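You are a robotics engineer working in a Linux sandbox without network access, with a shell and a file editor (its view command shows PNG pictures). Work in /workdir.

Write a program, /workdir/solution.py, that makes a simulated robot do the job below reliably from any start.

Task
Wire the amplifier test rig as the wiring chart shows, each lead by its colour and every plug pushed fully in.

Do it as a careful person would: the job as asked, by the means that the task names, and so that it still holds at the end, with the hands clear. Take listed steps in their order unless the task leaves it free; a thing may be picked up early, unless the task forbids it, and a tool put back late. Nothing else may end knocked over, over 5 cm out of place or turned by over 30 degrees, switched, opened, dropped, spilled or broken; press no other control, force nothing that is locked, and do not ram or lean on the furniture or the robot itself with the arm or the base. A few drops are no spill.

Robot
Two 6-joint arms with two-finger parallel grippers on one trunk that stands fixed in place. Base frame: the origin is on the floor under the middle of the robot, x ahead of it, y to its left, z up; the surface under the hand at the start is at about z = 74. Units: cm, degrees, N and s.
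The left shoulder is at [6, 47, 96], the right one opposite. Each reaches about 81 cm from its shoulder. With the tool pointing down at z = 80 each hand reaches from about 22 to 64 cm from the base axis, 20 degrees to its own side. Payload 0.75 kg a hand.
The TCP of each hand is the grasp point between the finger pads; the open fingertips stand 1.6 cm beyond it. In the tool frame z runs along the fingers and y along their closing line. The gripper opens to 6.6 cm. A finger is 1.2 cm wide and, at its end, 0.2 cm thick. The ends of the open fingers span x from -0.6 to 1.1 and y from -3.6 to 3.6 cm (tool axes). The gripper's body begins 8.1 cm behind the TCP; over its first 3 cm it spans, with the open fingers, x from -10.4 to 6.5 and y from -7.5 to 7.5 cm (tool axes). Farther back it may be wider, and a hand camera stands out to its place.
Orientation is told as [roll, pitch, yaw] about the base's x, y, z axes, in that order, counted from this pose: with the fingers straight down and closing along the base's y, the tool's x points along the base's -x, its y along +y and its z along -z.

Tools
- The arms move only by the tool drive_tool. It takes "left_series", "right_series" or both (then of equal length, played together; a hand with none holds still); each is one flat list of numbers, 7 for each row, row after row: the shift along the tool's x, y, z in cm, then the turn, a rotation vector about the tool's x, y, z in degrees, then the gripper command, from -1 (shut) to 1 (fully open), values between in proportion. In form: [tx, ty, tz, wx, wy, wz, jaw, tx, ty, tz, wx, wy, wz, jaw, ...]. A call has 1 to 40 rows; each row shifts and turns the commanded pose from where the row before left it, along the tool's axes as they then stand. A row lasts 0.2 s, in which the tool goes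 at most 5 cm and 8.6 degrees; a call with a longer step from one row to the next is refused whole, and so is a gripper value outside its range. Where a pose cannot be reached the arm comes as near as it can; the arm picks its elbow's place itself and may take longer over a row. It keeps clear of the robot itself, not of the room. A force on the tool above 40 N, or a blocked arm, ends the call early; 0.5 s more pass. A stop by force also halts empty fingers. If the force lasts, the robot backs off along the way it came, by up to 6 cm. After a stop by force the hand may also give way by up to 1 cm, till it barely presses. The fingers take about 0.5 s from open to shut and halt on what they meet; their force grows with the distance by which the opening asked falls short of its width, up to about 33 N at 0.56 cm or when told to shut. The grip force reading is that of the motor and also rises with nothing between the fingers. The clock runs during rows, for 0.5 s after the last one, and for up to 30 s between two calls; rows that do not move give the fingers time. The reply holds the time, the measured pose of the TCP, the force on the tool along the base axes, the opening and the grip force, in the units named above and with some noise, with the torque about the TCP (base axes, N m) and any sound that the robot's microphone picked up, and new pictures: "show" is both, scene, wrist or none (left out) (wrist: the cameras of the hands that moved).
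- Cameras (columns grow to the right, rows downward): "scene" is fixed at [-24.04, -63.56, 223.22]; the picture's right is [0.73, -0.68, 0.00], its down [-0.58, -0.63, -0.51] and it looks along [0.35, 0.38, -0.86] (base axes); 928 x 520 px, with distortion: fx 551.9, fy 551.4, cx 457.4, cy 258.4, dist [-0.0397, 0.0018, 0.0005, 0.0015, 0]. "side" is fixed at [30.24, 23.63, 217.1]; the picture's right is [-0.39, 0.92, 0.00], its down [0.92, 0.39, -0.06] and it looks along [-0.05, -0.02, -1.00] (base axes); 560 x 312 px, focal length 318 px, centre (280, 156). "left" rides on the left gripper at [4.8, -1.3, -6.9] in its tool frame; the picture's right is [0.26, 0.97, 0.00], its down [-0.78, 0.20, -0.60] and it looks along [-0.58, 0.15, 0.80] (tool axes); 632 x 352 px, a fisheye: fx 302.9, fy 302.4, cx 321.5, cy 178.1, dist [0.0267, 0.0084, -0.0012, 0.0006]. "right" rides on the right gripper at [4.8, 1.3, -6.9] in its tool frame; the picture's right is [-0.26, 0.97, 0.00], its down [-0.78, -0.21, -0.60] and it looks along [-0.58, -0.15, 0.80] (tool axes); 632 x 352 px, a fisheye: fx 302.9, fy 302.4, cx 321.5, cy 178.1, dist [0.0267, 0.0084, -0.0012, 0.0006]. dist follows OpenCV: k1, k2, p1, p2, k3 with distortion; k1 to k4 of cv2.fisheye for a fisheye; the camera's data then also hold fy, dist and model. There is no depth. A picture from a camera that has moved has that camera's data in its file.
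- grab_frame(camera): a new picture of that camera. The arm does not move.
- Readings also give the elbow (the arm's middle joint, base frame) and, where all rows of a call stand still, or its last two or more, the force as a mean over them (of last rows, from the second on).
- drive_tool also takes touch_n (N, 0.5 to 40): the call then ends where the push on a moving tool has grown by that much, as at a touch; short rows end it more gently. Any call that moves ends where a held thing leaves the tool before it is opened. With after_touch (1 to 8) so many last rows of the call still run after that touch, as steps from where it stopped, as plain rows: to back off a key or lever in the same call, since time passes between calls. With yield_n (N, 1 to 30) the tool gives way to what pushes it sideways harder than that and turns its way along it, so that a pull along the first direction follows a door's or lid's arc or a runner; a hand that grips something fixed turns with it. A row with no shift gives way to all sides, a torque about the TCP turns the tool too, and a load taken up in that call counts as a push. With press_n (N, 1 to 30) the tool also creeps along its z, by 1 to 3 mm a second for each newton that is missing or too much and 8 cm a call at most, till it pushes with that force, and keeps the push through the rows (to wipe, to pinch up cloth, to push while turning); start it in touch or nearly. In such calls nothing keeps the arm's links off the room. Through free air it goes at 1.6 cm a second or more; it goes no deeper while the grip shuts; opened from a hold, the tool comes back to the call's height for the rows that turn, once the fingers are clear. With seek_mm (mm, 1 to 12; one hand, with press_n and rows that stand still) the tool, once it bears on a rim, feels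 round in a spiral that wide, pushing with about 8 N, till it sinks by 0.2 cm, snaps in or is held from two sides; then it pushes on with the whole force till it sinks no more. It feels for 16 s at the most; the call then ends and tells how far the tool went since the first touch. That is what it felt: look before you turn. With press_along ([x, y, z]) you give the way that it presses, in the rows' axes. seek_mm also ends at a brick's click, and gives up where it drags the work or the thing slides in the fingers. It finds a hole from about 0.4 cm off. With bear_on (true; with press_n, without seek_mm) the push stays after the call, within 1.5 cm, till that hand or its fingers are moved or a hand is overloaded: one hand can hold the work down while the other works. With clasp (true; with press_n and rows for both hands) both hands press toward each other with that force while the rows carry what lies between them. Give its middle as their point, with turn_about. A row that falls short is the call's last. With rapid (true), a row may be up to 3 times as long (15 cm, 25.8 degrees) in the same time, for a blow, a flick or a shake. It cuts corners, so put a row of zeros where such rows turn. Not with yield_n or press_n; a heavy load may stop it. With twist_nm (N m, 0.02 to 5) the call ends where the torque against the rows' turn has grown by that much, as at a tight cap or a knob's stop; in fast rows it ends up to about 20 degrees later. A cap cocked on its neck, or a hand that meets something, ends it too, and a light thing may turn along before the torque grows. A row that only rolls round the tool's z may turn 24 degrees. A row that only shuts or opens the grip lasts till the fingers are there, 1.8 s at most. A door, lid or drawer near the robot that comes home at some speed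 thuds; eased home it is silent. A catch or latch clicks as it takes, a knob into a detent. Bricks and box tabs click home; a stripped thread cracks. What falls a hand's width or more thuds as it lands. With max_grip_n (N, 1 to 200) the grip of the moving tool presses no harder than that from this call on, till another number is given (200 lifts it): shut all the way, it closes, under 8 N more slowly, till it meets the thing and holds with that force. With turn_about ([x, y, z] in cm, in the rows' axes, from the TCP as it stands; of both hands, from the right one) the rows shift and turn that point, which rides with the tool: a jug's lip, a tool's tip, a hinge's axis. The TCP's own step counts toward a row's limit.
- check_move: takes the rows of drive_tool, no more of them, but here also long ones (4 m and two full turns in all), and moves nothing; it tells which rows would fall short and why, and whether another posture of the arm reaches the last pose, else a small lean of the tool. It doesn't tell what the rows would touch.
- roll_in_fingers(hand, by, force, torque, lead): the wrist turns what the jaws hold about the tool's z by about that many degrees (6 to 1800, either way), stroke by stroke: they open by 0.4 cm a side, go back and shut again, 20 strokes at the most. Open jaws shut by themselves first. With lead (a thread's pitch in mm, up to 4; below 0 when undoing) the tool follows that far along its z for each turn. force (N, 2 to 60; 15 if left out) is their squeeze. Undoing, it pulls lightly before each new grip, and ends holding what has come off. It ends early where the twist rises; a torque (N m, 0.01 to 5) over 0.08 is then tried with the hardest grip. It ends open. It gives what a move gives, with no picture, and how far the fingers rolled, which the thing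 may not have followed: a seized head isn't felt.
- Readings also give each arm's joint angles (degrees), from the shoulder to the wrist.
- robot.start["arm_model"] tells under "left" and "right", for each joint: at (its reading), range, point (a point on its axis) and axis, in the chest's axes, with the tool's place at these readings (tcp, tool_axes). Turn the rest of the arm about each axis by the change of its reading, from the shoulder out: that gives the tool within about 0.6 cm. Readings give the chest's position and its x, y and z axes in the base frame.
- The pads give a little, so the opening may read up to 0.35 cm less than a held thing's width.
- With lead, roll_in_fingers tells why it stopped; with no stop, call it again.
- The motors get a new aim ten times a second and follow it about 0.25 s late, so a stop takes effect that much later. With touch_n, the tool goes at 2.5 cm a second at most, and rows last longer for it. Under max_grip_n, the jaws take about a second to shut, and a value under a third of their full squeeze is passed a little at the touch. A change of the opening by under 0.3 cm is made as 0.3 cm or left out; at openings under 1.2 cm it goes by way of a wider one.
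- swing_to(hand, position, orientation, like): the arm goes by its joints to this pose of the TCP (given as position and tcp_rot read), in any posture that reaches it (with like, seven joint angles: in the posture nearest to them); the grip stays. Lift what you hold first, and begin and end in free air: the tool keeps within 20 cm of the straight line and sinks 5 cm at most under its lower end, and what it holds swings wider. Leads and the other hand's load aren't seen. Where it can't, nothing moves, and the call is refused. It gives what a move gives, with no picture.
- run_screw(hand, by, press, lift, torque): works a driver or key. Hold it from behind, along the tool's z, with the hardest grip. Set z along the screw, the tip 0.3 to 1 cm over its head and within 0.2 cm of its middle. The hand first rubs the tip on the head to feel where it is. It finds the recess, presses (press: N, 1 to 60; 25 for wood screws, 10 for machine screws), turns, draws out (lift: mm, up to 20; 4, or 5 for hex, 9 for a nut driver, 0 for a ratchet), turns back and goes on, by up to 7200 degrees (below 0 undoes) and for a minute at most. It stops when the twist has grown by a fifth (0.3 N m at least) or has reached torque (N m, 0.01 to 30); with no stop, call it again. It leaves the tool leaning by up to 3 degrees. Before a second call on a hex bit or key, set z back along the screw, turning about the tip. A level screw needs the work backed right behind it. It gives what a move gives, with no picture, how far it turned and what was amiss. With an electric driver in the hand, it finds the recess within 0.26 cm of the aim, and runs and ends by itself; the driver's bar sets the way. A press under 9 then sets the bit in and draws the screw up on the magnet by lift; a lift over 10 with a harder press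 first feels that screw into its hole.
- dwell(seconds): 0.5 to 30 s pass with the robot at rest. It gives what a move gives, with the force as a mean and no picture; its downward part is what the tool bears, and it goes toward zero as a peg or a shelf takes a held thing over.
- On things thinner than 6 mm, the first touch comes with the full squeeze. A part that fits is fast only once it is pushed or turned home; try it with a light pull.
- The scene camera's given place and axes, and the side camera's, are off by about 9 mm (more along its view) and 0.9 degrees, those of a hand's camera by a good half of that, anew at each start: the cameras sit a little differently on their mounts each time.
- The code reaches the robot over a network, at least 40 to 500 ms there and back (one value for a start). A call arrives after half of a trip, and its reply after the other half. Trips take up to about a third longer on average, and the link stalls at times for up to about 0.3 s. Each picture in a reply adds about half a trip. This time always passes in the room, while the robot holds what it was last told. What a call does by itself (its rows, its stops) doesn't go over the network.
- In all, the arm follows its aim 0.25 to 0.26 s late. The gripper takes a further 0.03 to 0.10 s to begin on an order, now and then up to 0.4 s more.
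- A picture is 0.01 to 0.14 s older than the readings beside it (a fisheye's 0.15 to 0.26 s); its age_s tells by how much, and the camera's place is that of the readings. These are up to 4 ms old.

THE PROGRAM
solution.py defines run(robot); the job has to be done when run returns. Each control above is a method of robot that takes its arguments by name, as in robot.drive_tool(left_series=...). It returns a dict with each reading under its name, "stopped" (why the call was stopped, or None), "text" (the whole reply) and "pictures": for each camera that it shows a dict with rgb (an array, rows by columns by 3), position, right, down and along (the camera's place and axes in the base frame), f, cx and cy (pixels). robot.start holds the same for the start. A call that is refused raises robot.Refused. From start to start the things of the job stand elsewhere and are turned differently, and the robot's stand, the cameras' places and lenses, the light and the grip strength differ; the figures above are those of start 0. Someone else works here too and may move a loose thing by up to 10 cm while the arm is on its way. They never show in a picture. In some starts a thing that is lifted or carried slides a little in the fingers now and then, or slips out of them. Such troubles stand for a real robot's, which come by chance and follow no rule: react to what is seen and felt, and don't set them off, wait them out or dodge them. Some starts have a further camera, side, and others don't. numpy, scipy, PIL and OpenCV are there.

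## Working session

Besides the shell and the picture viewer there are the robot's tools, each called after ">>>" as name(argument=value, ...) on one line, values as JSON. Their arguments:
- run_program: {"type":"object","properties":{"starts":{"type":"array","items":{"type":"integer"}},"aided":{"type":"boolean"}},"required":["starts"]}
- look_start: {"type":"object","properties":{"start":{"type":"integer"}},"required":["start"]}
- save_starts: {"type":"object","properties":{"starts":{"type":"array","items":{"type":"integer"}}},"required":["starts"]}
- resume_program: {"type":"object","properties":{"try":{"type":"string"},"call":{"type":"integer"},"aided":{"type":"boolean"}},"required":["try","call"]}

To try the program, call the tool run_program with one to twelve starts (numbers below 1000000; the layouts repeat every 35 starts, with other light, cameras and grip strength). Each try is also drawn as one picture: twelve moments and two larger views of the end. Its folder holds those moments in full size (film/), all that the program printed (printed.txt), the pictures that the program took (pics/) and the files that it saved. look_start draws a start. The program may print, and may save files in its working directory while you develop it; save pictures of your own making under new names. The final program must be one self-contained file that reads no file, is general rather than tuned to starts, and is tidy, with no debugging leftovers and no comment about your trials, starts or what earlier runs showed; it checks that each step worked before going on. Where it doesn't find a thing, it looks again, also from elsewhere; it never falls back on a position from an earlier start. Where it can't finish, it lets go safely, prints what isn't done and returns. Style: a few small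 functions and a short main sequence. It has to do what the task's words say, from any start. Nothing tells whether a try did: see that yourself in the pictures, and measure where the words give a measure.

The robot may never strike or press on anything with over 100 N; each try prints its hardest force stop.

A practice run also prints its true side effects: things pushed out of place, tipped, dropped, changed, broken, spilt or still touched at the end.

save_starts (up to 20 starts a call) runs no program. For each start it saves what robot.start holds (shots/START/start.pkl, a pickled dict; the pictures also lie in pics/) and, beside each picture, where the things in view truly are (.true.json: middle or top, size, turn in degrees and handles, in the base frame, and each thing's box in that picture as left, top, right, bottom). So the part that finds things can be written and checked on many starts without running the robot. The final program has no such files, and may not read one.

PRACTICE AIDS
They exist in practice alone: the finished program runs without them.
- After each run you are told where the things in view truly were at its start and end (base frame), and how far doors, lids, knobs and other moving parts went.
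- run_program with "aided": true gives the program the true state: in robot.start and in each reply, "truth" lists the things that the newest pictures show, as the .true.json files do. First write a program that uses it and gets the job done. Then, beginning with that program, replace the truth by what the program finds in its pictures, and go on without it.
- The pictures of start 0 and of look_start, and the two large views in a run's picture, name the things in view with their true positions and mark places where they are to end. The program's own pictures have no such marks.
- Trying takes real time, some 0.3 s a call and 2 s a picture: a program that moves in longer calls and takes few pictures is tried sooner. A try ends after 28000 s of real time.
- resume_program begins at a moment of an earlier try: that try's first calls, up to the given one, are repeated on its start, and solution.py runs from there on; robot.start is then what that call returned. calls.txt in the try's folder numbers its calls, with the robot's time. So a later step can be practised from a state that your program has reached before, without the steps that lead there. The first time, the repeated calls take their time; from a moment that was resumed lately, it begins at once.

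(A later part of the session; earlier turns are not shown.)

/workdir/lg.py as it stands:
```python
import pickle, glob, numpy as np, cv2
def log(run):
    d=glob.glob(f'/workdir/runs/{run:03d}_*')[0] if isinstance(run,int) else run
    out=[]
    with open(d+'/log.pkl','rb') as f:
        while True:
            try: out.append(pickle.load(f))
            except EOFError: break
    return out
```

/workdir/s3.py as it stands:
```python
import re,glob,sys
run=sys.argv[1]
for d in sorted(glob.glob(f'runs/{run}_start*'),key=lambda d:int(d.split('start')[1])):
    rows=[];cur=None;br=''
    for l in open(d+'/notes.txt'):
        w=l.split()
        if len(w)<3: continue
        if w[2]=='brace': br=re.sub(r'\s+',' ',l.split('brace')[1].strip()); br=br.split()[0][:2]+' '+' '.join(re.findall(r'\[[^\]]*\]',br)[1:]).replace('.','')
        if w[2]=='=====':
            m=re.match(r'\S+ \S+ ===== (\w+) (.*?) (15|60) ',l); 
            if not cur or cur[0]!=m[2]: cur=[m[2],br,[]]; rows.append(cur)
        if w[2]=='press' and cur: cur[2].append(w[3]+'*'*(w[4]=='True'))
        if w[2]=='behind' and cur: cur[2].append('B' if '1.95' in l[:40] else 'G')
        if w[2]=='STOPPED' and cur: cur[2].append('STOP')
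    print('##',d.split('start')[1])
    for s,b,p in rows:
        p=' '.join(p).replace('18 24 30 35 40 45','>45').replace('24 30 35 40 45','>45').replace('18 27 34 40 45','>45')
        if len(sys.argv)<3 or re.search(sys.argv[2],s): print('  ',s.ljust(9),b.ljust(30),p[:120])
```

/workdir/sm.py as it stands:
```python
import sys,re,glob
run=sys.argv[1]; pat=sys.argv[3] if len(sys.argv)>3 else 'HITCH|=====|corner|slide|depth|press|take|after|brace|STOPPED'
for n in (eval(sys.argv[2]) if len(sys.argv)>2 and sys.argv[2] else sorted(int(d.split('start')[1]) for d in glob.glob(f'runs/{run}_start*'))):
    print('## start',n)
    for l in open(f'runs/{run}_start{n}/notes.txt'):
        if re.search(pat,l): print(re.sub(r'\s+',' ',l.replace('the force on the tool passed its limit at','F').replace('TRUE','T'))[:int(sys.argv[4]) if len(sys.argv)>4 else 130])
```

>>> run_program(starts=[37,38,39,40,50,51,53,55,56,57,58,59], aided=false)

```text
start 37: the program ran to its end; ended at 1072 s after 634 calls; force stops 3, the hardest at 40 N; side effects: none; picture: runs/046_start37/film.png
truly, at the start (base frame, cm): patch lead middle [32.6, 77.5, 74.2]; banana plug middle [33.4, 65.7, 74.6], turned -173.0 degrees; banana plug middle [36.7, 67.4, 74.6], turned -166.0 degrees; patch lead middle [29.2, 68.4, 74.2]; banana plug middle [28.0, 57.0, 74.6], turned -175.0 degrees; banana plug middle [31.8, 57.4, 74.6], turned -174.0 degrees; patch lead middle [41.5, 77.8, 74.2]; banana plug middle [42.0, 66.4, 74.6], turned -167.0 degrees; banana plug middle [45.8, 67.2, 74.6], turned -167.0 degrees; patch lead middle [27.2, -63.4, 74.2]; jack plug middle [24.3, -52.5, 74.6], turned 6.0 degrees; jack plug middle [28.0, -52.2, 74.6], turned 6.0 degrees; patch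 lead middle [35.2, -74.2, 74.2]; banana plug middle [33.5, -63.3, 74.6], turned -10.0 degrees; banana plug middle [37.3, -64.0, 74.6], turned -10.0 degrees; patch lead middle [41.1, -66.0, 74.2]
truly, at the end (base frame, cm): patch lead middle [39.9, 24.1, 75.9]; banana plug middle [50.5, 19.7, 78.3], turned -90.0 degrees; banana plug middle [50.5, 29.0, 78.3], turned -90.0 degrees; patch lead middle [40.5, 12.6, 75.9]; banana plug middle [50.5, 15.7, 78.3], turned -90.0 degrees; banana plug middle [50.4, 8.3, 78.3], turned -91.0 degrees; patch lead middle [43.3, 18.8, 77.2]; banana plug middle [50.5, 33.4, 78.3], turned -90.0 degrees; banana plug middle [50.4, 4.7, 78.3], turned -90.0 degrees; patch lead middle [41.7, -7.3, 76.2]; jack plug middle [50.2, -15.5, 78.3], turned -91.0 degrees; jack plug middle [50.4, 0.5, 78.3], turned -90.0 degrees; patch lead middle [43.2, -15.0, 76.8]; banana plug middle [50.2, -25.8, 78.3], turned -91.0 degrees; banana plug middle [50.4, -3.7, 78.3], turned -90.0 degrees; patch lead middle [42.0, -18.4, 76.9]
calls 634 sim 1072.0 real 7571

start 38: the program ran to its end; ended at 900 s after 486 calls; force stops 1, the hardest at 40 N; side effects: none; picture: runs/046_start38/film.png
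truly, at the start (base frame, cm): patch lead middle [37.4, 67.5, 74.2]; banana plug middle [34.5, 55.9, 74.6], turned 170.0 degrees; banana plug middle [38.5, 56.9, 74.6], turned 171.0 degrees; patch lead middle [23.3, 70.5, 74.2]; banana plug middle [25.9, 59.4, 74.6], turned -157.0 degrees; banana plug middle [29.4, 60.9, 74.6], turned -157.0 degrees; patch lead middle [43.4, 69.6, 74.2]; banana plug middle [41.9, 58.6, 74.6], turned -178.0 degrees; banana plug middle [45.1, 58.0, 74.6], turned -179.0 degrees; patch lead middle [24.5, -72.8, 74.2]; jack plug middle [25.9, -61.6, 74.6], turned -16.0 degrees; jack plug middle [29.5, -62.7, 74.6], turned -16.0 degrees; patch lead middle [32.8, -77.5, 74.2]; banana plug middle [33.6, -66.1, 74.6], turned -14.0 degrees; banana plug middle [37.3, -67.0, 74.6], turned -14.0 degrees; patch lead middle [40.9, -78.2, 74.2]
truly, at the end (base frame, cm): patch lead middle [40.1, 19.8, 75.9]; banana plug middle [50.7, 15.0, 78.3], turned -91.0 degrees; banana plug middle [50.8, 24.3, 78.3], turned -91.0 degrees; patch lead middle [40.6, 7.6, 76.0]; banana plug middle [50.7, 11.0, 78.3], turned -90.0 degrees; banana plug middle [50.6, 3.6, 78.3], turned -91.0 degrees; patch lead middle [43.5, 14.3, 77.5]; banana plug middle [50.7, 28.7, 78.4], turned -90.0 degrees; banana plug middle [50.6, 0.0, 78.3], turned -91.0 degrees; patch lead middle [41.7, -12.1, 76.2]; jack plug middle [50.3, -20.2, 78.3], turned -91.0 degrees; jack plug middle [50.4, -4.2, 78.3], turned -90.0 degrees; patch lead middle [42.1, -19.5, 76.9]; banana plug middle [50.3, -30.5, 78.3], turned -91.0 degrees; banana plug middle [50.5, -8.4, 78.3], turned -90.0 degrees; patch lead middle [42.9, -23.1, 76.6]
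calls 486 sim 899.7 real 6710

start 39: the program ran to its end; ended at 921 s after 495 calls; force stops 2, the hardest at 40 N; side effects: none; picture: runs/046_start39/film.png
truly, at the start (base frame, cm): patch lead middle [38.6, 68.8, 74.2]; banana plug middle [31.1, 60.3, 74.6], turned 149.0 degrees; banana plug middle [34.4, 58.3, 74.6], turned 149.0 degrees; patch lead middle [26.9, 80.2, 74.2]; banana plug middle [25.0, 69.0, 74.6], turned 180.0 degrees; banana plug middle [28.8, 69.0, 74.6], turned 180.0 degrees; patch lead middle [44.0, 83.7, 74.2]; banana plug middle [40.3, 72.8, 74.6], turned 169.0 degrees; banana plug middle [44.0, 72.4, 74.6], turned 171.0 degrees; patch lead middle [25.5, -61.7, 74.2]; jack plug middle [26.5, -50.5, 74.6], turned -15.0 degrees; jack plug middle [30.1, -51.4, 74.6], turned -15.0 degrees; patch lead middle [35.7, -61.7, 74.2]; banana plug middle [34.3, -50.4, 74.6], turned -3.0 degrees; banana plug middle [38.1, -50.6, 74.6], turned -3.0 degrees; patch lead middle [44.4, -68.3, 74.2]
truly, at the end (base frame, cm): patch lead middle [39.7, 30.4, 75.9]; banana plug middle [50.3, 25.9, 78.3], turned -90.0 degrees; banana plug middle [50.3, 35.2, 78.3], turned -90.0 degrees; patch lead middle [40.2, 18.4, 76.0]; banana plug middle [50.3, 21.9, 78.3], turned -90.0 degrees; banana plug middle [50.3, 14.5, 78.3], turned -90.0 degrees; patch lead middle [43.1, 25.2, 77.4]; banana plug middle [50.3, 39.5, 78.4], turned -89.0 degrees; banana plug middle [50.3, 10.9, 78.3], turned -90.0 degrees; patch lead middle [41.7, -1.2, 76.1]; jack plug middle [50.3, -9.3, 78.3], turned -90.0 degrees; jack plug middle [50.2, 6.6, 78.3], turned -89.0 degrees; patch lead middle [42.3, -8.6, 76.8]; banana plug middle [50.4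, -19.6, 78.3], turned -90.0 degrees; banana plug middle [50.3, 2.4, 78.3], turned -90.0 degrees; patch lead middle [42.0, -12.4, 76.8]
calls 495 sim 921.0 real 6718

start 40: the program ran to its end; ended at 1336 s after 682 calls; force stops 2, the hardest at 40 N; side effects: none; picture: runs/046_start40/film.png
truly, at the start (base frame, cm): patch lead middle [33.0, 61.8, 74.2]; banana plug middle [35.6, 50.7, 74.6], turned -157.0 degrees; banana plug middle [39.1, 52.2, 74.6], turned -157.0 degrees; patch lead middle [22.6, 60.1, 74.2]; banana plug middle [25.4, 49.1, 74.6], turned -156.0 degrees; banana plug middle [28.9, 50.6, 74.6], turned -156.0 degrees; patch lead middle [46.6, 69.9, 74.2]; banana plug middle [41.1, 60.0, 74.6], turned 160.0 degrees; banana plug middle [44.6, 58.7, 74.6], turned 160.0 degrees; patch lead middle [25.5, -80.0, 74.3]; jack plug middle [26.6, -69.3, 74.6], turned -16.0 degrees; jack plug middle [30.3, -70.4, 74.6], turned -16.0 degrees; patch lead middle [33.4, -74.4, 74.2]; banana plug middle [34.1, -63.0, 74.6], turned -13.0 degrees; banana plug middle [37.8, -63.9, 74.6], turned -13.0 degrees; patch lead middle [43.5, -76.3, 74.2]
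truly, at the end (base frame, cm): patch lead middle [39.9, 18.0, 76.0]; banana plug middle [50.6, 15.2, 78.3], turned -91.0 degrees; banana plug middle [49.7, 24.6, 78.2], turned -93.0 degrees; patch lead middle [40.4, 7.6, 76.0]; banana plug middle [50.5, 11.2, 78.3], turned -90.0 degrees; banana plug middle [50.5, 3.8, 78.3], turned -91.0 degrees; patch lead middle [43.4, 14.6, 77.2]; banana plug middle [50.7, 28.9, 78.3], turned -90.0 degrees; banana plug middle [50.5, 0.2, 78.3], turned -91.0 degrees; patch lead middle [42.5, -12.9, 76.5]; jack plug middle [50.2, -20.0, 78.3], turned -91.0 degrees; jack plug middle [50.3, -4.0, 78.3], turned -90.0 degrees; patch lead middle [42.0, -19.3, 76.9]; banana plug middle [50.3, -30.3, 78.3], turned -91.0 degrees; banana plug middle [50.4, -8.2, 78.3], turned -90.0 degrees; patch lead middle [42.9, -22.9, 76.6]
Not done: the red lead is not fully in supply +
calls 682 sim 1336.3 real 8240

start 50: the program ran to its end; ended at 969 s after 594 calls; force stops 1, the hardest at 40 N; side effects: none; picture: runs/046_start50/film.png
truly, at the start (base frame, cm): patch lead middle [30.4, 60.5, 74.2]; banana plug middle [34.5, 49.9, 74.6], turned -149.0 degrees; banana plug middle [37.8, 51.8, 74.6], turned -149.0 degrees; patch lead middle [21.8, 73.6, 74.2]; banana plug middle [19.4, 62.5, 74.6], turned 178.0 degrees; banana plug middle [23.2, 62.3, 74.6], turned 178.0 degrees; patch lead middle [34.5, 75.5, 74.2]; banana plug middle [39.7, 65.3, 74.6], turned -143.0 degrees; banana plug middle [42.7, 67.6, 74.6], turned -143.0 degrees; patch lead middle [25.7, -65.0, 74.2]; jack plug middle [28.6, -56.3, 74.6], turned 4.0 degrees; jack plug middle [32.4, -56.1, 74.6], turned 4.0 degrees; patch lead middle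 [30.7, -74.4, 74.2]; banana plug middle [28.4, -63.9, 74.6], turned 5.0 degrees; banana plug middle [32.2, -63.6, 74.6], turned 5.0 degrees; patch lead middle [39.9, -72.3, 74.2]
truly, at the end (base frame, cm): patch lead middle [36.4, 21.3, 76.1]; banana plug middle [45.5, 20.7, 78.3], turned -90.0 degrees; banana plug middle [45.5, 30.0, 78.3], turned -89.0 degrees; patch lead middle [36.0, 13.8, 76.4]; banana plug middle [45.5, 9.3, 78.3], turned -90.0 degrees; banana plug middle [45.5, 16.7, 78.3], turned -90.0 degrees; patch lead middle [38.2, 20.1, 77.3]; banana plug middle [45.5, 34.4, 78.3], turned -89.0 degrees; banana plug middle [45.6, 5.7, 78.3], turned -91.0 degrees; patch lead middle [36.9, -6.6, 76.6]; jack plug middle [45.5, -14.5, 78.3], turned -90.0 degrees; jack plug middle [45.5, 1.5, 78.3], turned -89.0 degrees; patch lead middle [38.3, -14.5, 77.1]; banana plug middle [45.5, -24.8, 78.3], turned -90.0 degrees; banana plug middle [45.5, -2.7, 78.3], turned -89.0 degrees; patch lead middle [37.1, -17.4, 76.9]
calls 594 sim 968.8 real 6988

start 51: the program ran to its end; ended at 300 s after 143 calls; force stops 1, the hardest at 40 N; side effects: rig is still touched; picture: runs/046_start51/film.png
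truly, at the start (base frame, cm): patch lead middle [28.4, 56.5, 74.5]; banana plug middle [31.6, 45.9, 74.6], turned -157.0 degrees; banana plug middle [35.1, 47.4, 74.6], turned -157.0 degrees; patch lead middle [34.3, 71.6, 74.2]; banana plug middle [27.3, 62.6, 74.6], turned 152.0 degrees; banana plug middle [30.7, 60.8, 74.6], turned 152.0 degrees; patch lead middle [43.0, 69.6, 74.2]; banana plug middle [39.1, 58.9, 74.6], turned 170.0 degrees; banana plug middle [42.9, 58.2, 74.6], turned 170.0 degrees; patch lead middle [25.5, -70.6, 74.2]; jack plug middle [24.3, -59.4, 74.6], turned -3.0 degrees; jack plug middle [28.1, -59.6, 74.6], turned -3.0 degrees; patch lead middle [35.3, -79.9, 74.3]; banana plug middle [33.7, -69.4, 74.6], turned -1.0 degrees; banana plug middle [37.5, -69.5, 74.6], turned -1.0 degrees; patch lead middle [40.1, -73.9, 74.2]
truly, at the end (base frame, cm): patch lead middle [38.7, 16.0, 78.9]; banana plug middle [38.1, 24.1, 75.8], turned 44.0 degrees; banana plug middle [36.3, 26.4, 74.8], turned 18.0 degrees; patch lead middle [28.7, 9.1, 76.0]; banana plug middle [38.6, 11.6, 78.3], turned -90.0 degrees; banana plug middle [38.6, 4.2, 78.3], turned -91.0 degrees; patch lead middle [43.0, 69.6, 74.2]; banana plug middle [39.1, 58.9, 74.6], turned 170.0 degrees; banana plug middle [42.9, 58.2, 74.6], turned 170.0 degrees; patch lead middle [25.5, -70.6, 74.2]; patch lead middle [35.3, -79.9, 74.3]; patch lead middle [40.1, -73.9, 74.2]; amplifier test rig middle [44.8, -2.4, 78.8], turned -90.0 degrees; wiring chart middle [81.1, -1.5, 87.3], turned -103.0 degrees; teal t-shirt middle [58.0, 48.4, 77.3], its own corners (two of the hem, then the upper outer ends) [[53.8, 44.2, 74.2], [57.6, 55.8, 74.1], [51.6, 48.9, 74.5], [60.5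, 39.9, 74.1]], the middle of its top edge [51.8, 41.4, 75.4], 16% lying open
calls 144 sim 300.1 real 2364

start 53: the program ran to its end; ended at 888 s after 531 calls; force stops 1, the hardest at 40 N; side effects: none; picture: runs/046_start53/film.png
truly, at the start (base frame, cm): patch lead middle [37.9, 62.1, 74.2]; banana plug middle [40.7, 51.0, 74.6], turned -156.0 degrees; banana plug middle [44.1, 52.6, 74.6], turned -156.0 degrees; patch lead middle [29.2, 67.0, 74.2]; banana plug middle [31.5, 55.9, 74.6], turned -159.0 degrees; banana plug middle [35.0, 57.3, 74.6], turned -159.0 degrees; patch lead middle [49.5, 73.1, 74.2]; banana plug middle [41.9, 64.5, 74.6], turned 148.0 degrees; banana plug middle [45.2, 62.5, 74.6], turned 148.0 degrees; patch lead middle [27.5, -79.9, 74.2]; jack plug middle [25.2, -69.7, 74.6], turned 6.0 degrees; jack plug middle [28.9, -69.3, 74.6], turned 6.0 degrees; patch lead middle [36.6, -79.8, 74.3]; banana plug middle [34.5, -70.4, 74.6], turned 19.0 degrees; banana plug middle [38.1, -69.1, 74.6], turned 19.0 degrees; patch lead middle [41.4, -71.5, 74.2]
truly, at the end (base frame, cm): patch lead middle [40.5, 19.7, 75.9]; banana plug middle [51.0, 15.0, 78.3], turned -91.0 degrees; banana plug middle [51.2, 24.3, 78.3], turned -91.0 degrees; patch lead middle [40.9, 7.1, 75.8]; banana plug middle [50.9, 10.9, 78.3], turned -91.0 degrees; banana plug middle [50.8, 3.6, 78.3], turned -91.0 degrees; patch lead middle [43.8, 14.4, 77.4]; banana plug middle [51.3, 28.6, 78.3], turned -91.0 degrees; banana plug middle [50.7, 0.0, 78.3], turned -91.0 degrees; patch lead middle [42.5, -12.7, 76.8]; jack plug middle [50.2, -20.2, 78.3], turned -92.0 degrees; jack plug middle [50.6, -4.3, 78.3], turned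 -91.0 degrees; patch lead middle [42.2, -19.9, 77.2]; banana plug middle [50.2, -30.5, 78.3], turned -91.0 degrees; banana plug middle [50.5, -8.5, 78.3], turned -91.0 degrees; patch lead middle [43.3, -22.8, 76.5]
calls 531 sim 888.3 real 6593

start 55: the program ran to its end; ended at 874 s after 526 calls; force stops 0; side effects: none; picture: runs/046_start55/film.png
truly, at the start (base frame, cm): patch lead middle [41.4, 64.1, 74.2]; banana plug middle [37.1, 54.0, 74.6], turned 158.0 degrees; banana plug middle [40.6, 52.6, 74.6], turned 158.0 degrees; patch lead middle [25.1, 64.9, 74.2]; banana plug middle [24.7, 53.5, 74.6], turned -173.0 degrees; banana plug middle [28.4, 54.0, 74.6], turned -173.0 degrees; patch lead middle [46.7, 71.8, 74.2]; banana plug middle [44.4, 60.6, 74.6], turned 178.0 degrees; banana plug middle [48.2, 60.5, 74.6], turned 178.0 degrees; patch lead middle [28.6, -72.7, 74.2]; jack plug middle [24.5, -62.2, 74.6], turned 12.0 degrees; jack plug middle [28.2, -61.5, 74.6], turned 12.0 degrees; patch lead middle [35.1, -78.3, 74.2]; banana plug middle [32.4, -67.1, 74.6], turned -1.0 degrees; banana plug middle [36.2, -67.2, 74.6], turned -1.0 degrees; patch lead middle [43.2, -74.0, 74.2]
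truly, at the end (base frame, cm): patch lead middle [40.5, 18.1, 75.8]; banana plug middle [50.6, 15.2, 78.3], turned -90.0 degrees; banana plug middle [50.7, 24.5, 78.3], turned -91.0 degrees; patch lead middle [40.5, 7.9, 76.0]; banana plug middle [50.6, 11.2, 78.3], turned -90.0 degrees; banana plug middle [50.5, 3.8, 78.3], turned -91.0 degrees; patch lead middle [43.5, 14.5, 77.1]; banana plug middle [50.7, 28.9, 78.3], turned -90.0 degrees; banana plug middle [50.5, 0.2, 78.3], turned -91.0 degrees; patch lead middle [41.6, -11.9, 76.2]; jack plug middle [50.2, -20.0, 78.3], turned -91.0 degrees; jack plug middle [50.3, -4.0, 78.3], turned -90.0 degrees; patch lead middle [42.1, -19.2, 76.9]; banana plug middle [50.1, -30.3, 78.3], turned -91.0 degrees; banana plug middle [50.3, -8.2, 78.3], turned -90.0 degrees; patch lead middle [42.8, -22.8, 76.6]
calls 526 sim 874.1 real 6777

start 56: the program ran to its end; ended at 957 s after 512 calls; force stops 1, the hardest at 40 N; side effects: none; picture: runs/046_start56/film.png
truly, at the start (base frame, cm): patch lead middle [44.6, 59.4, 74.2]; banana plug middle [41.5, 48.5, 74.6], turned 174.0 degrees; banana plug middle [45.3, 48.1, 74.6], turned 174.0 degrees; patch lead middle [30.2, 74.4, 74.3]; banana plug middle [26.1, 63.7, 74.6], turned 169.0 degrees; banana plug middle [29.9, 63.1, 74.6], turned 169.0 degrees; patch lead middle [31.6, 61.0, 74.2]; banana plug middle [32.4, 49.7, 74.6], turned -166.0 degrees; banana plug middle [36.1, 50.6, 74.6], turned -166.0 degrees; patch lead middle [27.6, -72.0, 74.2]; jack plug middle [24.9, -61.1, 74.6], turned 4.0 degrees; jack plug middle [28.7, -60.8, 74.6], turned 4.0 degrees; patch lead middle [36.0, -78.9, 74.2]; banana plug middle [34.2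, -68.2, 74.6], turned 4.0 degrees; banana plug middle [37.9, -68.0, 74.6], turned 4.0 degrees; patch lead middle [43.5, -76.3, 74.2]
truly, at the end (base frame, cm): patch lead middle [40.3, 18.8, 75.8]; banana plug middle [50.6, 15.5, 78.3], turned -91.0 degrees; banana plug middle [50.7, 24.8, 78.3], turned -91.0 degrees; patch lead middle [40.4, 8.2, 76.0]; banana plug middle [50.5, 11.5, 78.3], turned -90.0 degrees; banana plug middle [50.4, 4.1, 78.3], turned -91.0 degrees; patch lead middle [43.4, 14.8, 77.1]; banana plug middle [50.7, 29.2, 78.3], turned -90.0 degrees; banana plug middle [50.3, 0.5, 78.3], turned -91.0 degrees; patch lead middle [41.5, -11.6, 76.2]; jack plug middle [50.0, -19.7, 78.3], turned -91.0 degrees; jack plug middle [50.2, -3.7, 78.3], turned -90.0 degrees; patch lead middle [42.1, -19.1, 77.1]; banana plug middle [50.0, -30.0, 78.3], turned -91.0 degrees; banana plug middle [50.3, -7.9, 78.3], turned -90.0 degrees; patch lead middle [42.8, -22.6, 76.6]
calls 512 sim 956.7 real 6855

start 57: the program ran to its end; ended at 928 s after 523 calls; force stops 1, the hardest at 40 N; side effects: none; picture: runs/046_start57/film.png
truly, at the start (base frame, cm): patch lead middle [26.4, 62.3, 74.2]; banana plug middle [30.7, 51.8, 74.6], turned -148.0 degrees; banana plug middle [33.9, 53.8, 74.6], turned -148.0 degrees; patch lead middle [27.0, 73.8, 74.3]; banana plug middle [26.0, 62.4, 74.6], turned -176.0 degrees; banana plug middle [29.8, 62.7, 74.6], turned -174.0 degrees; patch lead middle [40.1, 75.7, 74.2]; banana plug middle [41.5, 64.3, 74.6], turned -163.0 degrees; banana plug middle [45.1, 65.4, 74.6], turned -163.0 degrees; patch lead middle [20.9, -65.3, 74.2]; jack plug middle [22.3, -54.1, 74.6], turned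 -17.0 degrees; jack plug middle [26.0, -55.3, 74.6], turned -17.0 degrees; patch lead middle [33.5, -73.2, 74.3]; banana plug middle [29.7, -61.6, 74.6], turned 12.0 degrees; banana plug middle [32.6, -63.2, 74.6], turned 21.0 degrees; patch lead middle [38.9, -71.6, 74.4]
truly, at the end (base frame, cm): patch lead middle [39.9, 28.1, 76.1]; banana plug middle [45.7, 30.0, 78.3], turned -90.0 degrees; banana plug middle [45.7, 20.7, 78.3], turned -90.0 degrees; patch lead middle [35.7, 13.3, 75.9]; banana plug middle [45.7, 16.7, 78.3], turned -90.0 degrees; banana plug middle [45.7, 9.4, 78.3], turned -91.0 degrees; patch lead middle [38.6, 20.1, 76.8]; banana plug middle [45.8, 34.4, 78.3], turned -90.0 degrees; banana plug middle [45.7, 5.8, 78.3], turned -91.0 degrees; patch lead middle [37.2, -6.1, 76.3]; jack plug middle [45.5, 1.5, 78.3], turned -90.0 degrees; jack plug middle [45.5, -14.5, 78.3], turned -90.0 degrees; patch lead middle [38.9, -16.2, 79.2]; banana plug middle [45.5, -24.7, 78.3], turned -91.0 degrees; banana plug middle [45.6, -2.7, 78.3], turned -90.0 degrees; patch lead middle [38.5, -17.3, 76.9]
calls 523 sim 927.5 real 6937

start 58: the program ran to its end; ended at 1211 s after 699 calls; force stops 4, the hardest at 40 N; side effects: none; picture: runs/046_start58/film.png
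truly, at the start (base frame, cm): patch lead middle [46.7, 67.8, 74.2]; banana plug middle [43.1, 57.0, 74.6], turned 172.0 degrees; banana plug middle [46.9, 56.4, 74.6], turned 172.0 degrees; patch lead middle [32.3, 74.7, 74.2]; banana plug middle [33.6, 63.4, 74.6], turned -164.0 degrees; banana plug middle [37.2, 64.4, 74.6], turned -164.0 degrees; patch lead middle [45.2, 75.6, 74.3]; banana plug middle [42.0, 64.1, 74.6], turned 177.0 degrees; banana plug middle [47.1, 64.8, 74.6], turned 172.0 degrees; patch lead middle [25.2, -69.9, 74.2]; jack plug middle [26.4, -59.8, 74.6], turned -28.0 degrees; jack plug middle [29.8, -61.6, 74.6], turned -28.0 degrees; patch lead middle [33.9, -67.1, 74.2]; banana plug middle [34.4, -55.7, 74.6], turned -12.0 degrees; banana plug middle [38.1, -56.5, 74.6], turned -12.0 degrees; patch lead middle [43.5, -66.3, 74.2]
truly, at the end (base frame, cm): patch lead middle [39.6, 30.9, 76.0]; banana plug middle [50.3, 26.3, 78.3], turned -90.0 degrees; banana plug middle [50.4, 35.6, 78.3], turned -90.0 degrees; patch lead middle [40.4, 18.7, 75.9]; banana plug middle [50.4, 22.2, 78.3], turned -90.0 degrees; banana plug middle [50.4, 14.9, 78.3], turned -90.0 degrees; patch lead middle [44.1, 25.6, 78.0]; banana plug middle [50.4, 11.3, 78.3], turned -90.0 degrees; banana plug middle [50.4, 39.9, 78.3], turned -90.0 degrees; patch lead middle [42.3, 0.5, 76.4]; jack plug middle [50.2, -8.9, 78.3], turned -91.0 degrees; jack plug middle [50.2, 7.0, 78.3], turned -90.0 degrees; patch lead middle [42.3, -8.2, 76.7]; banana plug middle [50.3, -19.2, 78.3], turned -90.0 degrees; banana plug middle [50.4, 2.8, 78.3], turned -90.0 degrees; patch lead middle [42.1, -12.0, 76.8]
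calls 699 sim 1211.2 real 7912

start 59: the program ran to its end; ended at 972 s after 571 calls; force stops 2, the hardest at 40 N; side effects: none; picture: runs/046_start59/film.png
truly, at the start (base frame, cm): patch lead middle [31.5, 65.4, 74.2]; banana plug middle [25.6, 55.7, 74.6], turned 159.0 degrees; banana plug middle [29.2, 54.3, 74.6], turned 159.0 degrees; patch lead middle [27.1, 78.4, 74.4]; banana plug middle [20.5, 69.0, 74.6], turned 158.0 degrees; banana plug middle [24.1, 67.5, 74.6], turned 152.0 degrees; patch lead middle [33.4, 78.4, 74.2]; banana plug middle [38.6, 67.7, 74.6], turned -146.0 degrees; banana plug middle [40.9, 70.9, 74.6], turned -153.0 degrees; patch lead middle [23.1, -69.1, 74.2]; jack plug middle [22.6, -57.8, 74.6], turned -7.0 degrees; jack plug middle [26.4, -58.3, 74.6], turned -7.0 degrees; patch lead middle [31.1, -74.9, 74.3]; banana plug middle [28.6, -65.3, 74.6], turned 15.0 degrees; banana plug middle [32.3, -64.3, 74.6], turned 16.0 degrees; patch lead middle [35.0, -65.7, 74.2]
truly, at the end (base frame, cm): patch lead middle [34.9, 25.2, 75.9]; banana plug middle [45.5, 20.7, 78.3], turned -90.0 degrees; banana plug middle [45.6, 30.0, 78.3], turned -90.0 degrees; patch lead middle [35.8, 13.8, 76.3]; banana plug middle [45.5, 9.3, 78.3], turned -90.0 degrees; banana plug middle [45.5, 16.7, 78.3], turned -90.0 degrees; patch lead middle [38.3, 20.0, 77.6]; banana plug middle [45.6, 34.4, 78.3], turned -90.0 degrees; banana plug middle [45.5, 5.7, 78.3], turned -91.0 degrees; patch lead middle [37.4, -7.0, 76.3]; jack plug middle [45.4, 1.5, 78.3], turned -90.0 degrees; jack plug middle [45.2, -14.5, 78.3], turned -90.0 degrees; patch lead middle [37.6, -14.9, 77.2]; banana plug middle [45.3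, -24.8, 78.3], turned -90.0 degrees; banana plug middle [45.3, -2.7, 78.3], turned -90.0 degrees; patch lead middle [37.5, -17.5, 77.6]
calls 571 sim 971.6 real 7131
```

```bash
cd /workdir; python sm.py 046 "[51]" "HITCH|=====|slide|take|close|present|before|depth|STOPPED|TEXT|after" 170 | tail -75
```

```text
51 t118 depth -3.24 -3.49 False 98.66 [39.58 -1.95] -0.03 
53 t122 TEXT heard: snap 
57 t129 after COM [39.56 -2. 74. ] 0.18 
57 t129 slide miss [0.5 0.73] -2.00 
66 t145 ===== yellow DC + 15 [32.49 37.27 74.55] 65.87 
68 t151 close yellow (0, -15, 0) [32.33 37.51 74.55] 65.23 moved [-0.16 0.23 0. 0. 0. -0.64] 
73 t159 take 1.02 table 73.97 held-plug [-0.2 0.09 -0.03 0. 0. -0.04] 
78 t168 present [0.01 0.09 0.03] lean 15.08 15.50 
82 t176 before DC + 0 0 [-4.89 -0.03 0.08] 
86 t182 depth -3.31 -3.32 False 80.22 [39.49 -1.83] -0.22 
88 t186 TEXT heard: snap 
92 t194 after DC + [39.52 -2.02 74. ] 0.24 
92 t194 slide miss [0.42 0.72] -2.02 
99 t208 STOPPED stopped in row 6 (right hand): F 40 N (the readings are from after the stop); the commanded pose is now the me 
99 t208 HITCH the arm was stopped @ connect>brace>bear>drive 
106 t221 ===== red 10A 15 [36.51 24.56 74.55] 105.49 
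106 t221 HITCH a place is out of reach @ connect>fetch>look_closely>choose_grip>first_lean 
106 t221 ===== red 10A 15 [38.36 22.38 74.55] 111.19 
106 t221 HITCH a place is out of reach @ connect>fetch>look_closely>choose_grip>first_lean 
106 t221 ===== red 10A 60 [36.51 24.56 74.55] 105.49 
106 t221 HITCH a place is out of reach @ connect>fetch>look_closely>choose_grip>first_lean 
106 t221 ===== red 10A 60 [38.36 22.38 74.55] 111.19 
106 t221 HITCH a place is out of reach @ connect>fetch>look_closely>choose_grip>first_lean 
107 t224 ===== red 10A 15 [36.78 24.93 74.55] 114.35 
107 t224 HITCH a place is out of reach @ connect>fetch>look_closely>choose_grip>first_lean 
107 t224 ===== red 10A 60 [36.78 24.93 74.55] 114.35 
107 t224 HITCH a place is out of reach @ connect>fetch>look_closely>choose_grip>first_lean 
108 t226 ===== red 10A 15 [36.54 24.85 74.55] 109.08 
108 t226 HITCH a place is out of reach @ connect>fetch>look_closely>choose_grip>first_lean 
108 t226 ===== red 10A 60 [36.54 24.85 74.55] 109.08 
108 t226 HITCH a place is out of reach @ connect>fetch>look_closely>choose_grip>first_lean 
110 t231 ===== red 10A 15 [36.78 24.84 74.55] 113.75 
110 t231 HITCH a place is out of reach @ connect>fetch>look_closely>choose_grip>first_lean 
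110 t231 ===== red 10A 60 [36.78 24.84 74.55] 113.75 
110 t231 HITCH a place is out of reach @ connect>fetch>look_closely>choose_grip>first_lean 
110 t231 HITCH no loose red plug was found @ connect>fetch 
113 t236 slide miss [0.41 0.59] -2.15 
124 t258 ===== red 10A 15 [36.45 24.57 74.55] 104.82 
124 t258 HITCH a place is out of reach @ connect>fetch>look_closely>choose_grip>first_lean 
124 t258 ===== red 10A 15 [38.36 22.11 74.55] 108.43 
124 t258 HITCH a place is out of reach @ connect>fetch>look_closely>choose_grip>first_lean 
124 t258 ===== red 10A 60 [36.45 24.57 74.55] 104.82 
124 t258 HITCH a place is out of reach @ connect>fetch>look_closely>choose_grip>first_lean 
124 t258 ===== red 10A 60 [38.36 22.11 74.55] 108.43 
124 t258 HITCH a place is out of reach @ connect>fetch>look_closely>choose_grip>first_lean 
125 t261 ===== red 10A 15 [36.72 24.94 74.55] 113.97 
125 t261 HITCH a place is out of reach @ connect>fetch>look_closely>choose_grip>first_lean 
125 t261 ===== red 10A 60 [36.72 24.94 74.55] 113.97 
125 t261 HITCH a place is out of reach @ connect>fetch>look_closely>choose_grip>first_lean 
126 t264 ===== red 10A 15 [36.48 24.86 74.55] 109.23 
126 t264 HITCH a place is out of reach @ connect>fetch>look_closely>choose_grip>first_lean 
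126 t264 ===== red 10A 60 [36.48 24.86 74.55] 109.23 
126 t264 HITCH a place is out of reach @ connect>fetch>look_closely>choose_grip>first_lean 
128 t269 ===== red 10A 15 [36.64 24.85 74.55] 113.30 
128 t269 HITCH a place is out of reach @ connect>fetch>look_closely>choose_grip>first_lean 
128 t269 ===== red 10A 60 [36.64 24.85 74.55] 113.30 
128 t269 HITCH a place is out of reach @ connect>fetch>look_closely>choose_grip>first_lean 
128 t269 HITCH no loose red plug was found @ connect>fetch 
130 t273 slide miss [0.34 0.46] -2.14 
141 t295 ===== red 10A 15 [36.34 24.59 74.55] 105.00 
141 t295 HITCH a place is out of reach @ connect>fetch>look_closely>choose_grip>first_lean 
141 t295 ===== red 10A 15 [38.25 22.12 74.55] 108.82 
141 t295 HITCH a place is out of reach @ connect>fetch>look_closely>choose_grip>first_lean 
141 t295 ===== red 10A 60 [36.34 24.59 74.55] 105.00 
141 t295 HITCH a place is out of reach @ connect>fetch>look_closely>choose_grip>first_lean 
141 t295 ===== red 10A 60 [38.25 22.12 74.55] 108.82 
141 t295 HITCH a place is out of reach @ connect>fetch>look_closely>choose_grip>first_lean 
142 t298 ===== red 10A 15 [36.69 24.95 74.55] 113.94 
142 t298 HITCH a place is out of reach @ connect>fetch>look_closely>choose_grip>first_lean 
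142 t298 ===== red 10A 60 [36.69 24.95 74.55] 113.94 
142 t298 HITCH a place is out of reach @ connect>fetch>look_closely>choose_grip>first_lean 
143 t300 ===== red 10A 15 [36.43 24.87 74.55] 108.90 
143 t300 HITCH a place is out of reach @ connect>fetch>look_closely>choose_grip>first_lean 
143 t300 ===== red 10A 60 [36.43 24.87 74.55] 108.90 
143 t300 HITCH a place is out of reach @ connect>fetch>look_closely>choose_grip>first_lean 
```

```bash
cd /workdir && python s3.py 046 | cut -c1-170 | awk 'length($0)>62 || /##/'
```

```text
## 37
   10A       18 [11 0 18] [62 19 32]        18 18 18 24 30 35* STOP
   supply +  28 [ 4 -6 13] [62 19 32]       18 27 >45 B >45 G 24 30*
   speaker - 27 [ 22 -11 17] [64 22 28]     >45 B STOP 18 27* STOP
## 38
## 39
   OUT       11 [ 8 1 14] [64 30 35]        18 27 24 30 35* STOP
## 40
   SPK +     8. [16 -5 20] [66 21 27]       18 24 30 35 40* STOP
## 50
   IN        8. [ 0 6 17] [91 43 22]        >45 B >45 G >45 B 18 27 34 40*
   speaker - 25 [ 8 3 24] [65 14 27]        18 24 30 35 STOP B 18 27 34 40*
## 51
## 53
## 55
## 56
   supply -  27 [12 0 24] [65 19 29]        18 24 30 35 40* STOP
## 57
   speaker - 25 [ 2 10 22] [61 17 32]       >45 B STOP G 24 30 35*
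## 58
   supply -  36 [18 3 26] [64 22 26]        >45 B 18 27 G STOP 18 24 30*
   DC -      8. [12 2 14] [63 16 26]        18 27 18 24 30 35 40*
   IN        8. [ 7 2 15] [95 50 25]        >45 B G >45 G >45 B >45 G >45 B >45 G >45 B 18 27*
   speaker + 19 [ 9 1 14] [64 20 31]        >45 B >45 G 24 30 35 40* STOP
   speaker - 23 [ 24 -10 20] [62 19 32]     >45 B STOP 18 27* STOP
## 59
   supply +  25 [19 7 23] [62 19 30]        18 24 30 35 40* STOP
   supply -  30 [ 4 -4 16] [62 19 31]       >45 B >45 G >45 B 18 STOP G 24 30 35*
```

```bash
cd /workdir && python sm.py 046 "[51]" "HITCH|=====|take|close|TEXT" 170 | head -12; ls runs/046_start51/film; python sm.py 046 "[40]" "HITCH|=====|take|present|before|depth|STOPPED|TEXT|after|behind|brace|slide" 150 | sed -n '/red supply/,/black/p' | head -120
```

```text
## start 51
28 t72 ===== yellow COM 15 [27.5 64.02 74.55] -117.72 
32 t80 close yellow (0, -15, 0) [27.36 64.08 74.55] -118.27 moved [-0.14 0.06 0. 0. 0. -0.55] 
37 t88 take 1.05 table 74.10 held-plug [ 0.11 -0.06 0.1 0. 0. -0.15] 
53 t122 TEXT heard: snap 
66 t145 ===== yellow DC + 15 [32.49 37.27 74.55] 65.87 
68 t151 close yellow (0, -15, 0) [32.33 37.51 74.55] 65.23 moved [-0.16 0.23 0. 0. 0. -0.64] 
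73 t159 take 1.02 table 73.97 held-plug [-0.2 0.09 -0.03 0. 0. -0.04] 
88 t186 TEXT heard: snap 
99 t208 HITCH the arm was stopped @ connect>brace>bear>drive 
106 t221 ===== red 10A 15 [36.51 24.56 74.55] 105.49 
106 t221 HITCH a place is out of reach @ connect>fetch>look_closely>choose_grip>first_lean 
00_0s.png
01_26s.png
02_46s.png
03_69s.png
04_88s.png
05_106s.png
06_127s.png
07_151s.png
08_181s.png
09_224s.png
10_264s.png
11_300s.png
170 t349 ===== red supply + 15 [28.65 40.4 74.55] 72.78 
178 t363 take 1.03 table 73.93 held-plug [ 0.07 -0.02 -0.07 0. 0. 0.04] 
183 t373 present [0.04 0.05 0.04] lean 19.90 21.13 
187 t381 before supply + 0 0 [-4.96 0.01 -0.04] 
191 t387 HITCH the rig is not in sight @ connect>plug_in>set_in>depth>sight_rig 
201 t412 slide miss [-0.71 -1.03] -2.67 
208 t426 brace 23.58 [ 1.07 -0.66 -1.01] [21. 8. 21.] [66. 17. 30.] 18.00 
209 t428 ===== red supply + 15 [31.94 34.49 74.55] -23.88 
216 t440 take 1.03 table 73.97 held-plug [-0.05 -0.11 -0.03 9.16 -4.01 -0.12] 
221 t448 present [0.08 0.03 0.34] lean 10.12 6.84 
221 t448 HITCH the plug has turned in the fingers @ connect>plug_in>set_in>present 
229 t471 TEXT heard: thud 
229 t471 slide miss [-1.37 -1.84] -3.01 
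235 t482 brace 21.35 [ 0.97 -0.46 -0.56] [12. 2. 17.] [62. 14. 32.] 14.00 
236 t484 ===== red supply + 15 [33.84 32.77 74.55] -39.29 
236 t484 HITCH a place is out of reach @ connect>fetch>look_closely>choose_grip>first_lean 
236 t484 ===== red supply + 60 [33.84 32.77 74.55] -39.29 
244 t497 take 0.00 table 74.07 held-plug [-3.98 3.03 0.07 0. 0. -0.12] 
245 t499 HITCH the plug was missed @ connect>fetch>take 
247 t503 ===== red supply + 15 [33.7 32.5 74.55] -35.71 
254 t516 take 1.03 table 74.00 held-plug [ -0.04 -0.05 -0. 16.26 -11.65 0.23] 
259 t525 present [0.01 0.06 0.8 ] lean 15.20 5.94 
259 t525 HITCH the plug has turned in the fingers @ connect>plug_in>set_in>present 
267 t543 TEXT heard: thud 
267 t543 slide miss [-1.95 -2.61] -3.30 
273 t554 brace 21.35 [ 0.98 -0.27 0.33] [ 2. -6. 16.] [65. 16. 30.] 14.00 
274 t556 ===== red supply + 15 [28.83 35.26 74.55] -11.64 
282 t568 take 1.03 table 73.99 held-plug [ 0.03 0.16 -0.01 9.79 -2.03 0.36] 
287 t577 present [ 0.05 0.04 -0.01] lean 15.36 16.71 
291 t584 before supply + 0 0 [-4.86 0. 0.03] 
295 t591 HITCH the rig is not in sight @ connect>plug_in>set_in>depth>sight_rig 
298 t596 STOPPED stopped in row 3 (left hand): F 40 N (the readings are from after the stop); the commanded pose is now the mea 
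298 t596 HITCH the arm was stopped @ connect>put_down>go>move>drive 
305 t607 slide miss [-6.23 -3.21] -3.07 
319 t634 slide miss [ 0.31 -0.01] -2.76 
326 t648 brace 23.58 [ 0.68 -0.08 0.58] [ 3. -7. 20.] [63. 20. 33.] 18.00 
329 t654 ===== red supply + 15 [35.76 24.32 74.55] -1.48 
331 t658 HITCH the red plug is not where it was seen @ connect>fetch>look_closely 
331 t658 ===== red supply + 60 [35.76 24.32 74.55] -1.48 
334 t663 HITCH the red plug is not where it was seen @ connect>fetch>look_closely 
337 t669 ===== red supply + 15 [35.85 21.89 74.55] -2.95 
339 t673 HITCH the red plug is not where it was seen @ connect>fetch>look_closely 
339 t673 ===== red supply + 60 [35.85 21.89 74.55] -2.95 
342 t678 HITCH the red plug is not where it was seen @ connect>fetch>look_closely 
345 t685 ===== red supply + 15 [35.99 26.67 74.55] -0.00 
347 t689 HITCH the red plug is not where it was seen @ connect>fetch>look_closely 
347 t689 ===== red supply + 60 [35.99 26.67 74.55] -0.00 
350 t694 HITCH the red plug is not where it was seen @ connect>fetch>look_closely 
353 t701 HITCH no loose red plug was found @ connect>fetch 
355 t706 slide miss [ 0.2 -0.09] -2.77 
362 t720 brace 27.99 [ 0.78 -0.17 0.51] [12. -1. 23.] [63. 19. 32.] 18.00 
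363 t721 ===== black supply - 15 [41.09 62.2 74.55] -108.85 
```

View /workdir/runs/046_start51/film.png

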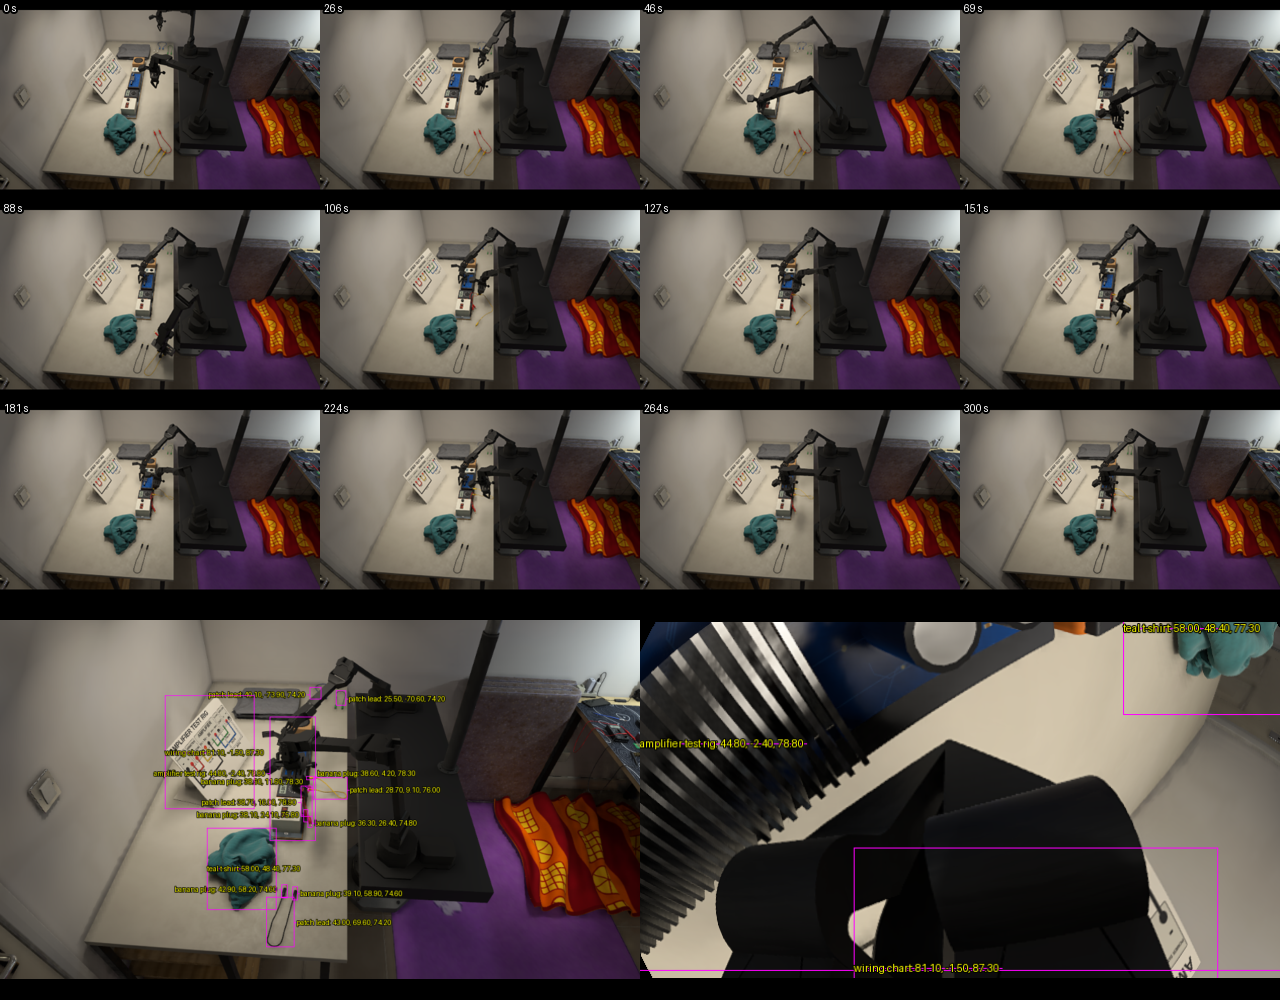

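```bash
cd /workdir && cat fm.py pv.py | head -40; python pv.py 046 "51:28 51:32 51:66 51:57 51:106 51:107 51:108 51:110"
```

```text
"""fm.py RUN 'start:idx ...' cols scale: film frames"""
import cv2,glob,sys; from mont import mont
ims=[];lab=[];k=float(sys.argv[4]) if len(sys.argv)>4 else 1
for it in sys.argv[2].split():
    n,i=map(int,it.split(':')); F=sorted(glob.glob(f'/workdir/runs/{sys.argv[1]}_start{n}/film/*')); ims.append(cv2.resize(cv2.imread(F[i]),None,fx=k,fy=k,interpolation=cv2.INTER_AREA)); lab.append(f'{n}:'+F[i].split('/')[-1][:-4])
mont(ims,int(sys.argv[3]),'v/a.png',lab)
"""pv.py RUN 'start:call start:call ...' [cols] [scale]: hand pictures, turned upright"""
from lg import *; from mont import *
import sys
ims=[];lab=[];C={}
k=float(sys.argv[4]) if len(sys.argv)>4 else 1
for it in sys.argv[2].split():
    n,i=map(int,it.split(':'))
    if n not in C: C={n:log(f'runs/{sys.argv[1]}_start{n}')}
    for s,p in C[n][i][2].get('pictures',{}).items():
        a=p['rgb'][...,::-1] if s in('scene','side') else p['rgb'][::-1,::-1,::-1]
        ims.append(cv2.resize(np.clip((a/255.)**.75*255,0,255).astype(np.uint8),None,fx=k,fy=k,interpolation=cv2.INTER_AREA)); lab.append(f'{n}:{i} {s}')
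mont(ims,int(sys.argv[3]) if len(sys.argv)>3 else 2,'v/a.png',lab)
```

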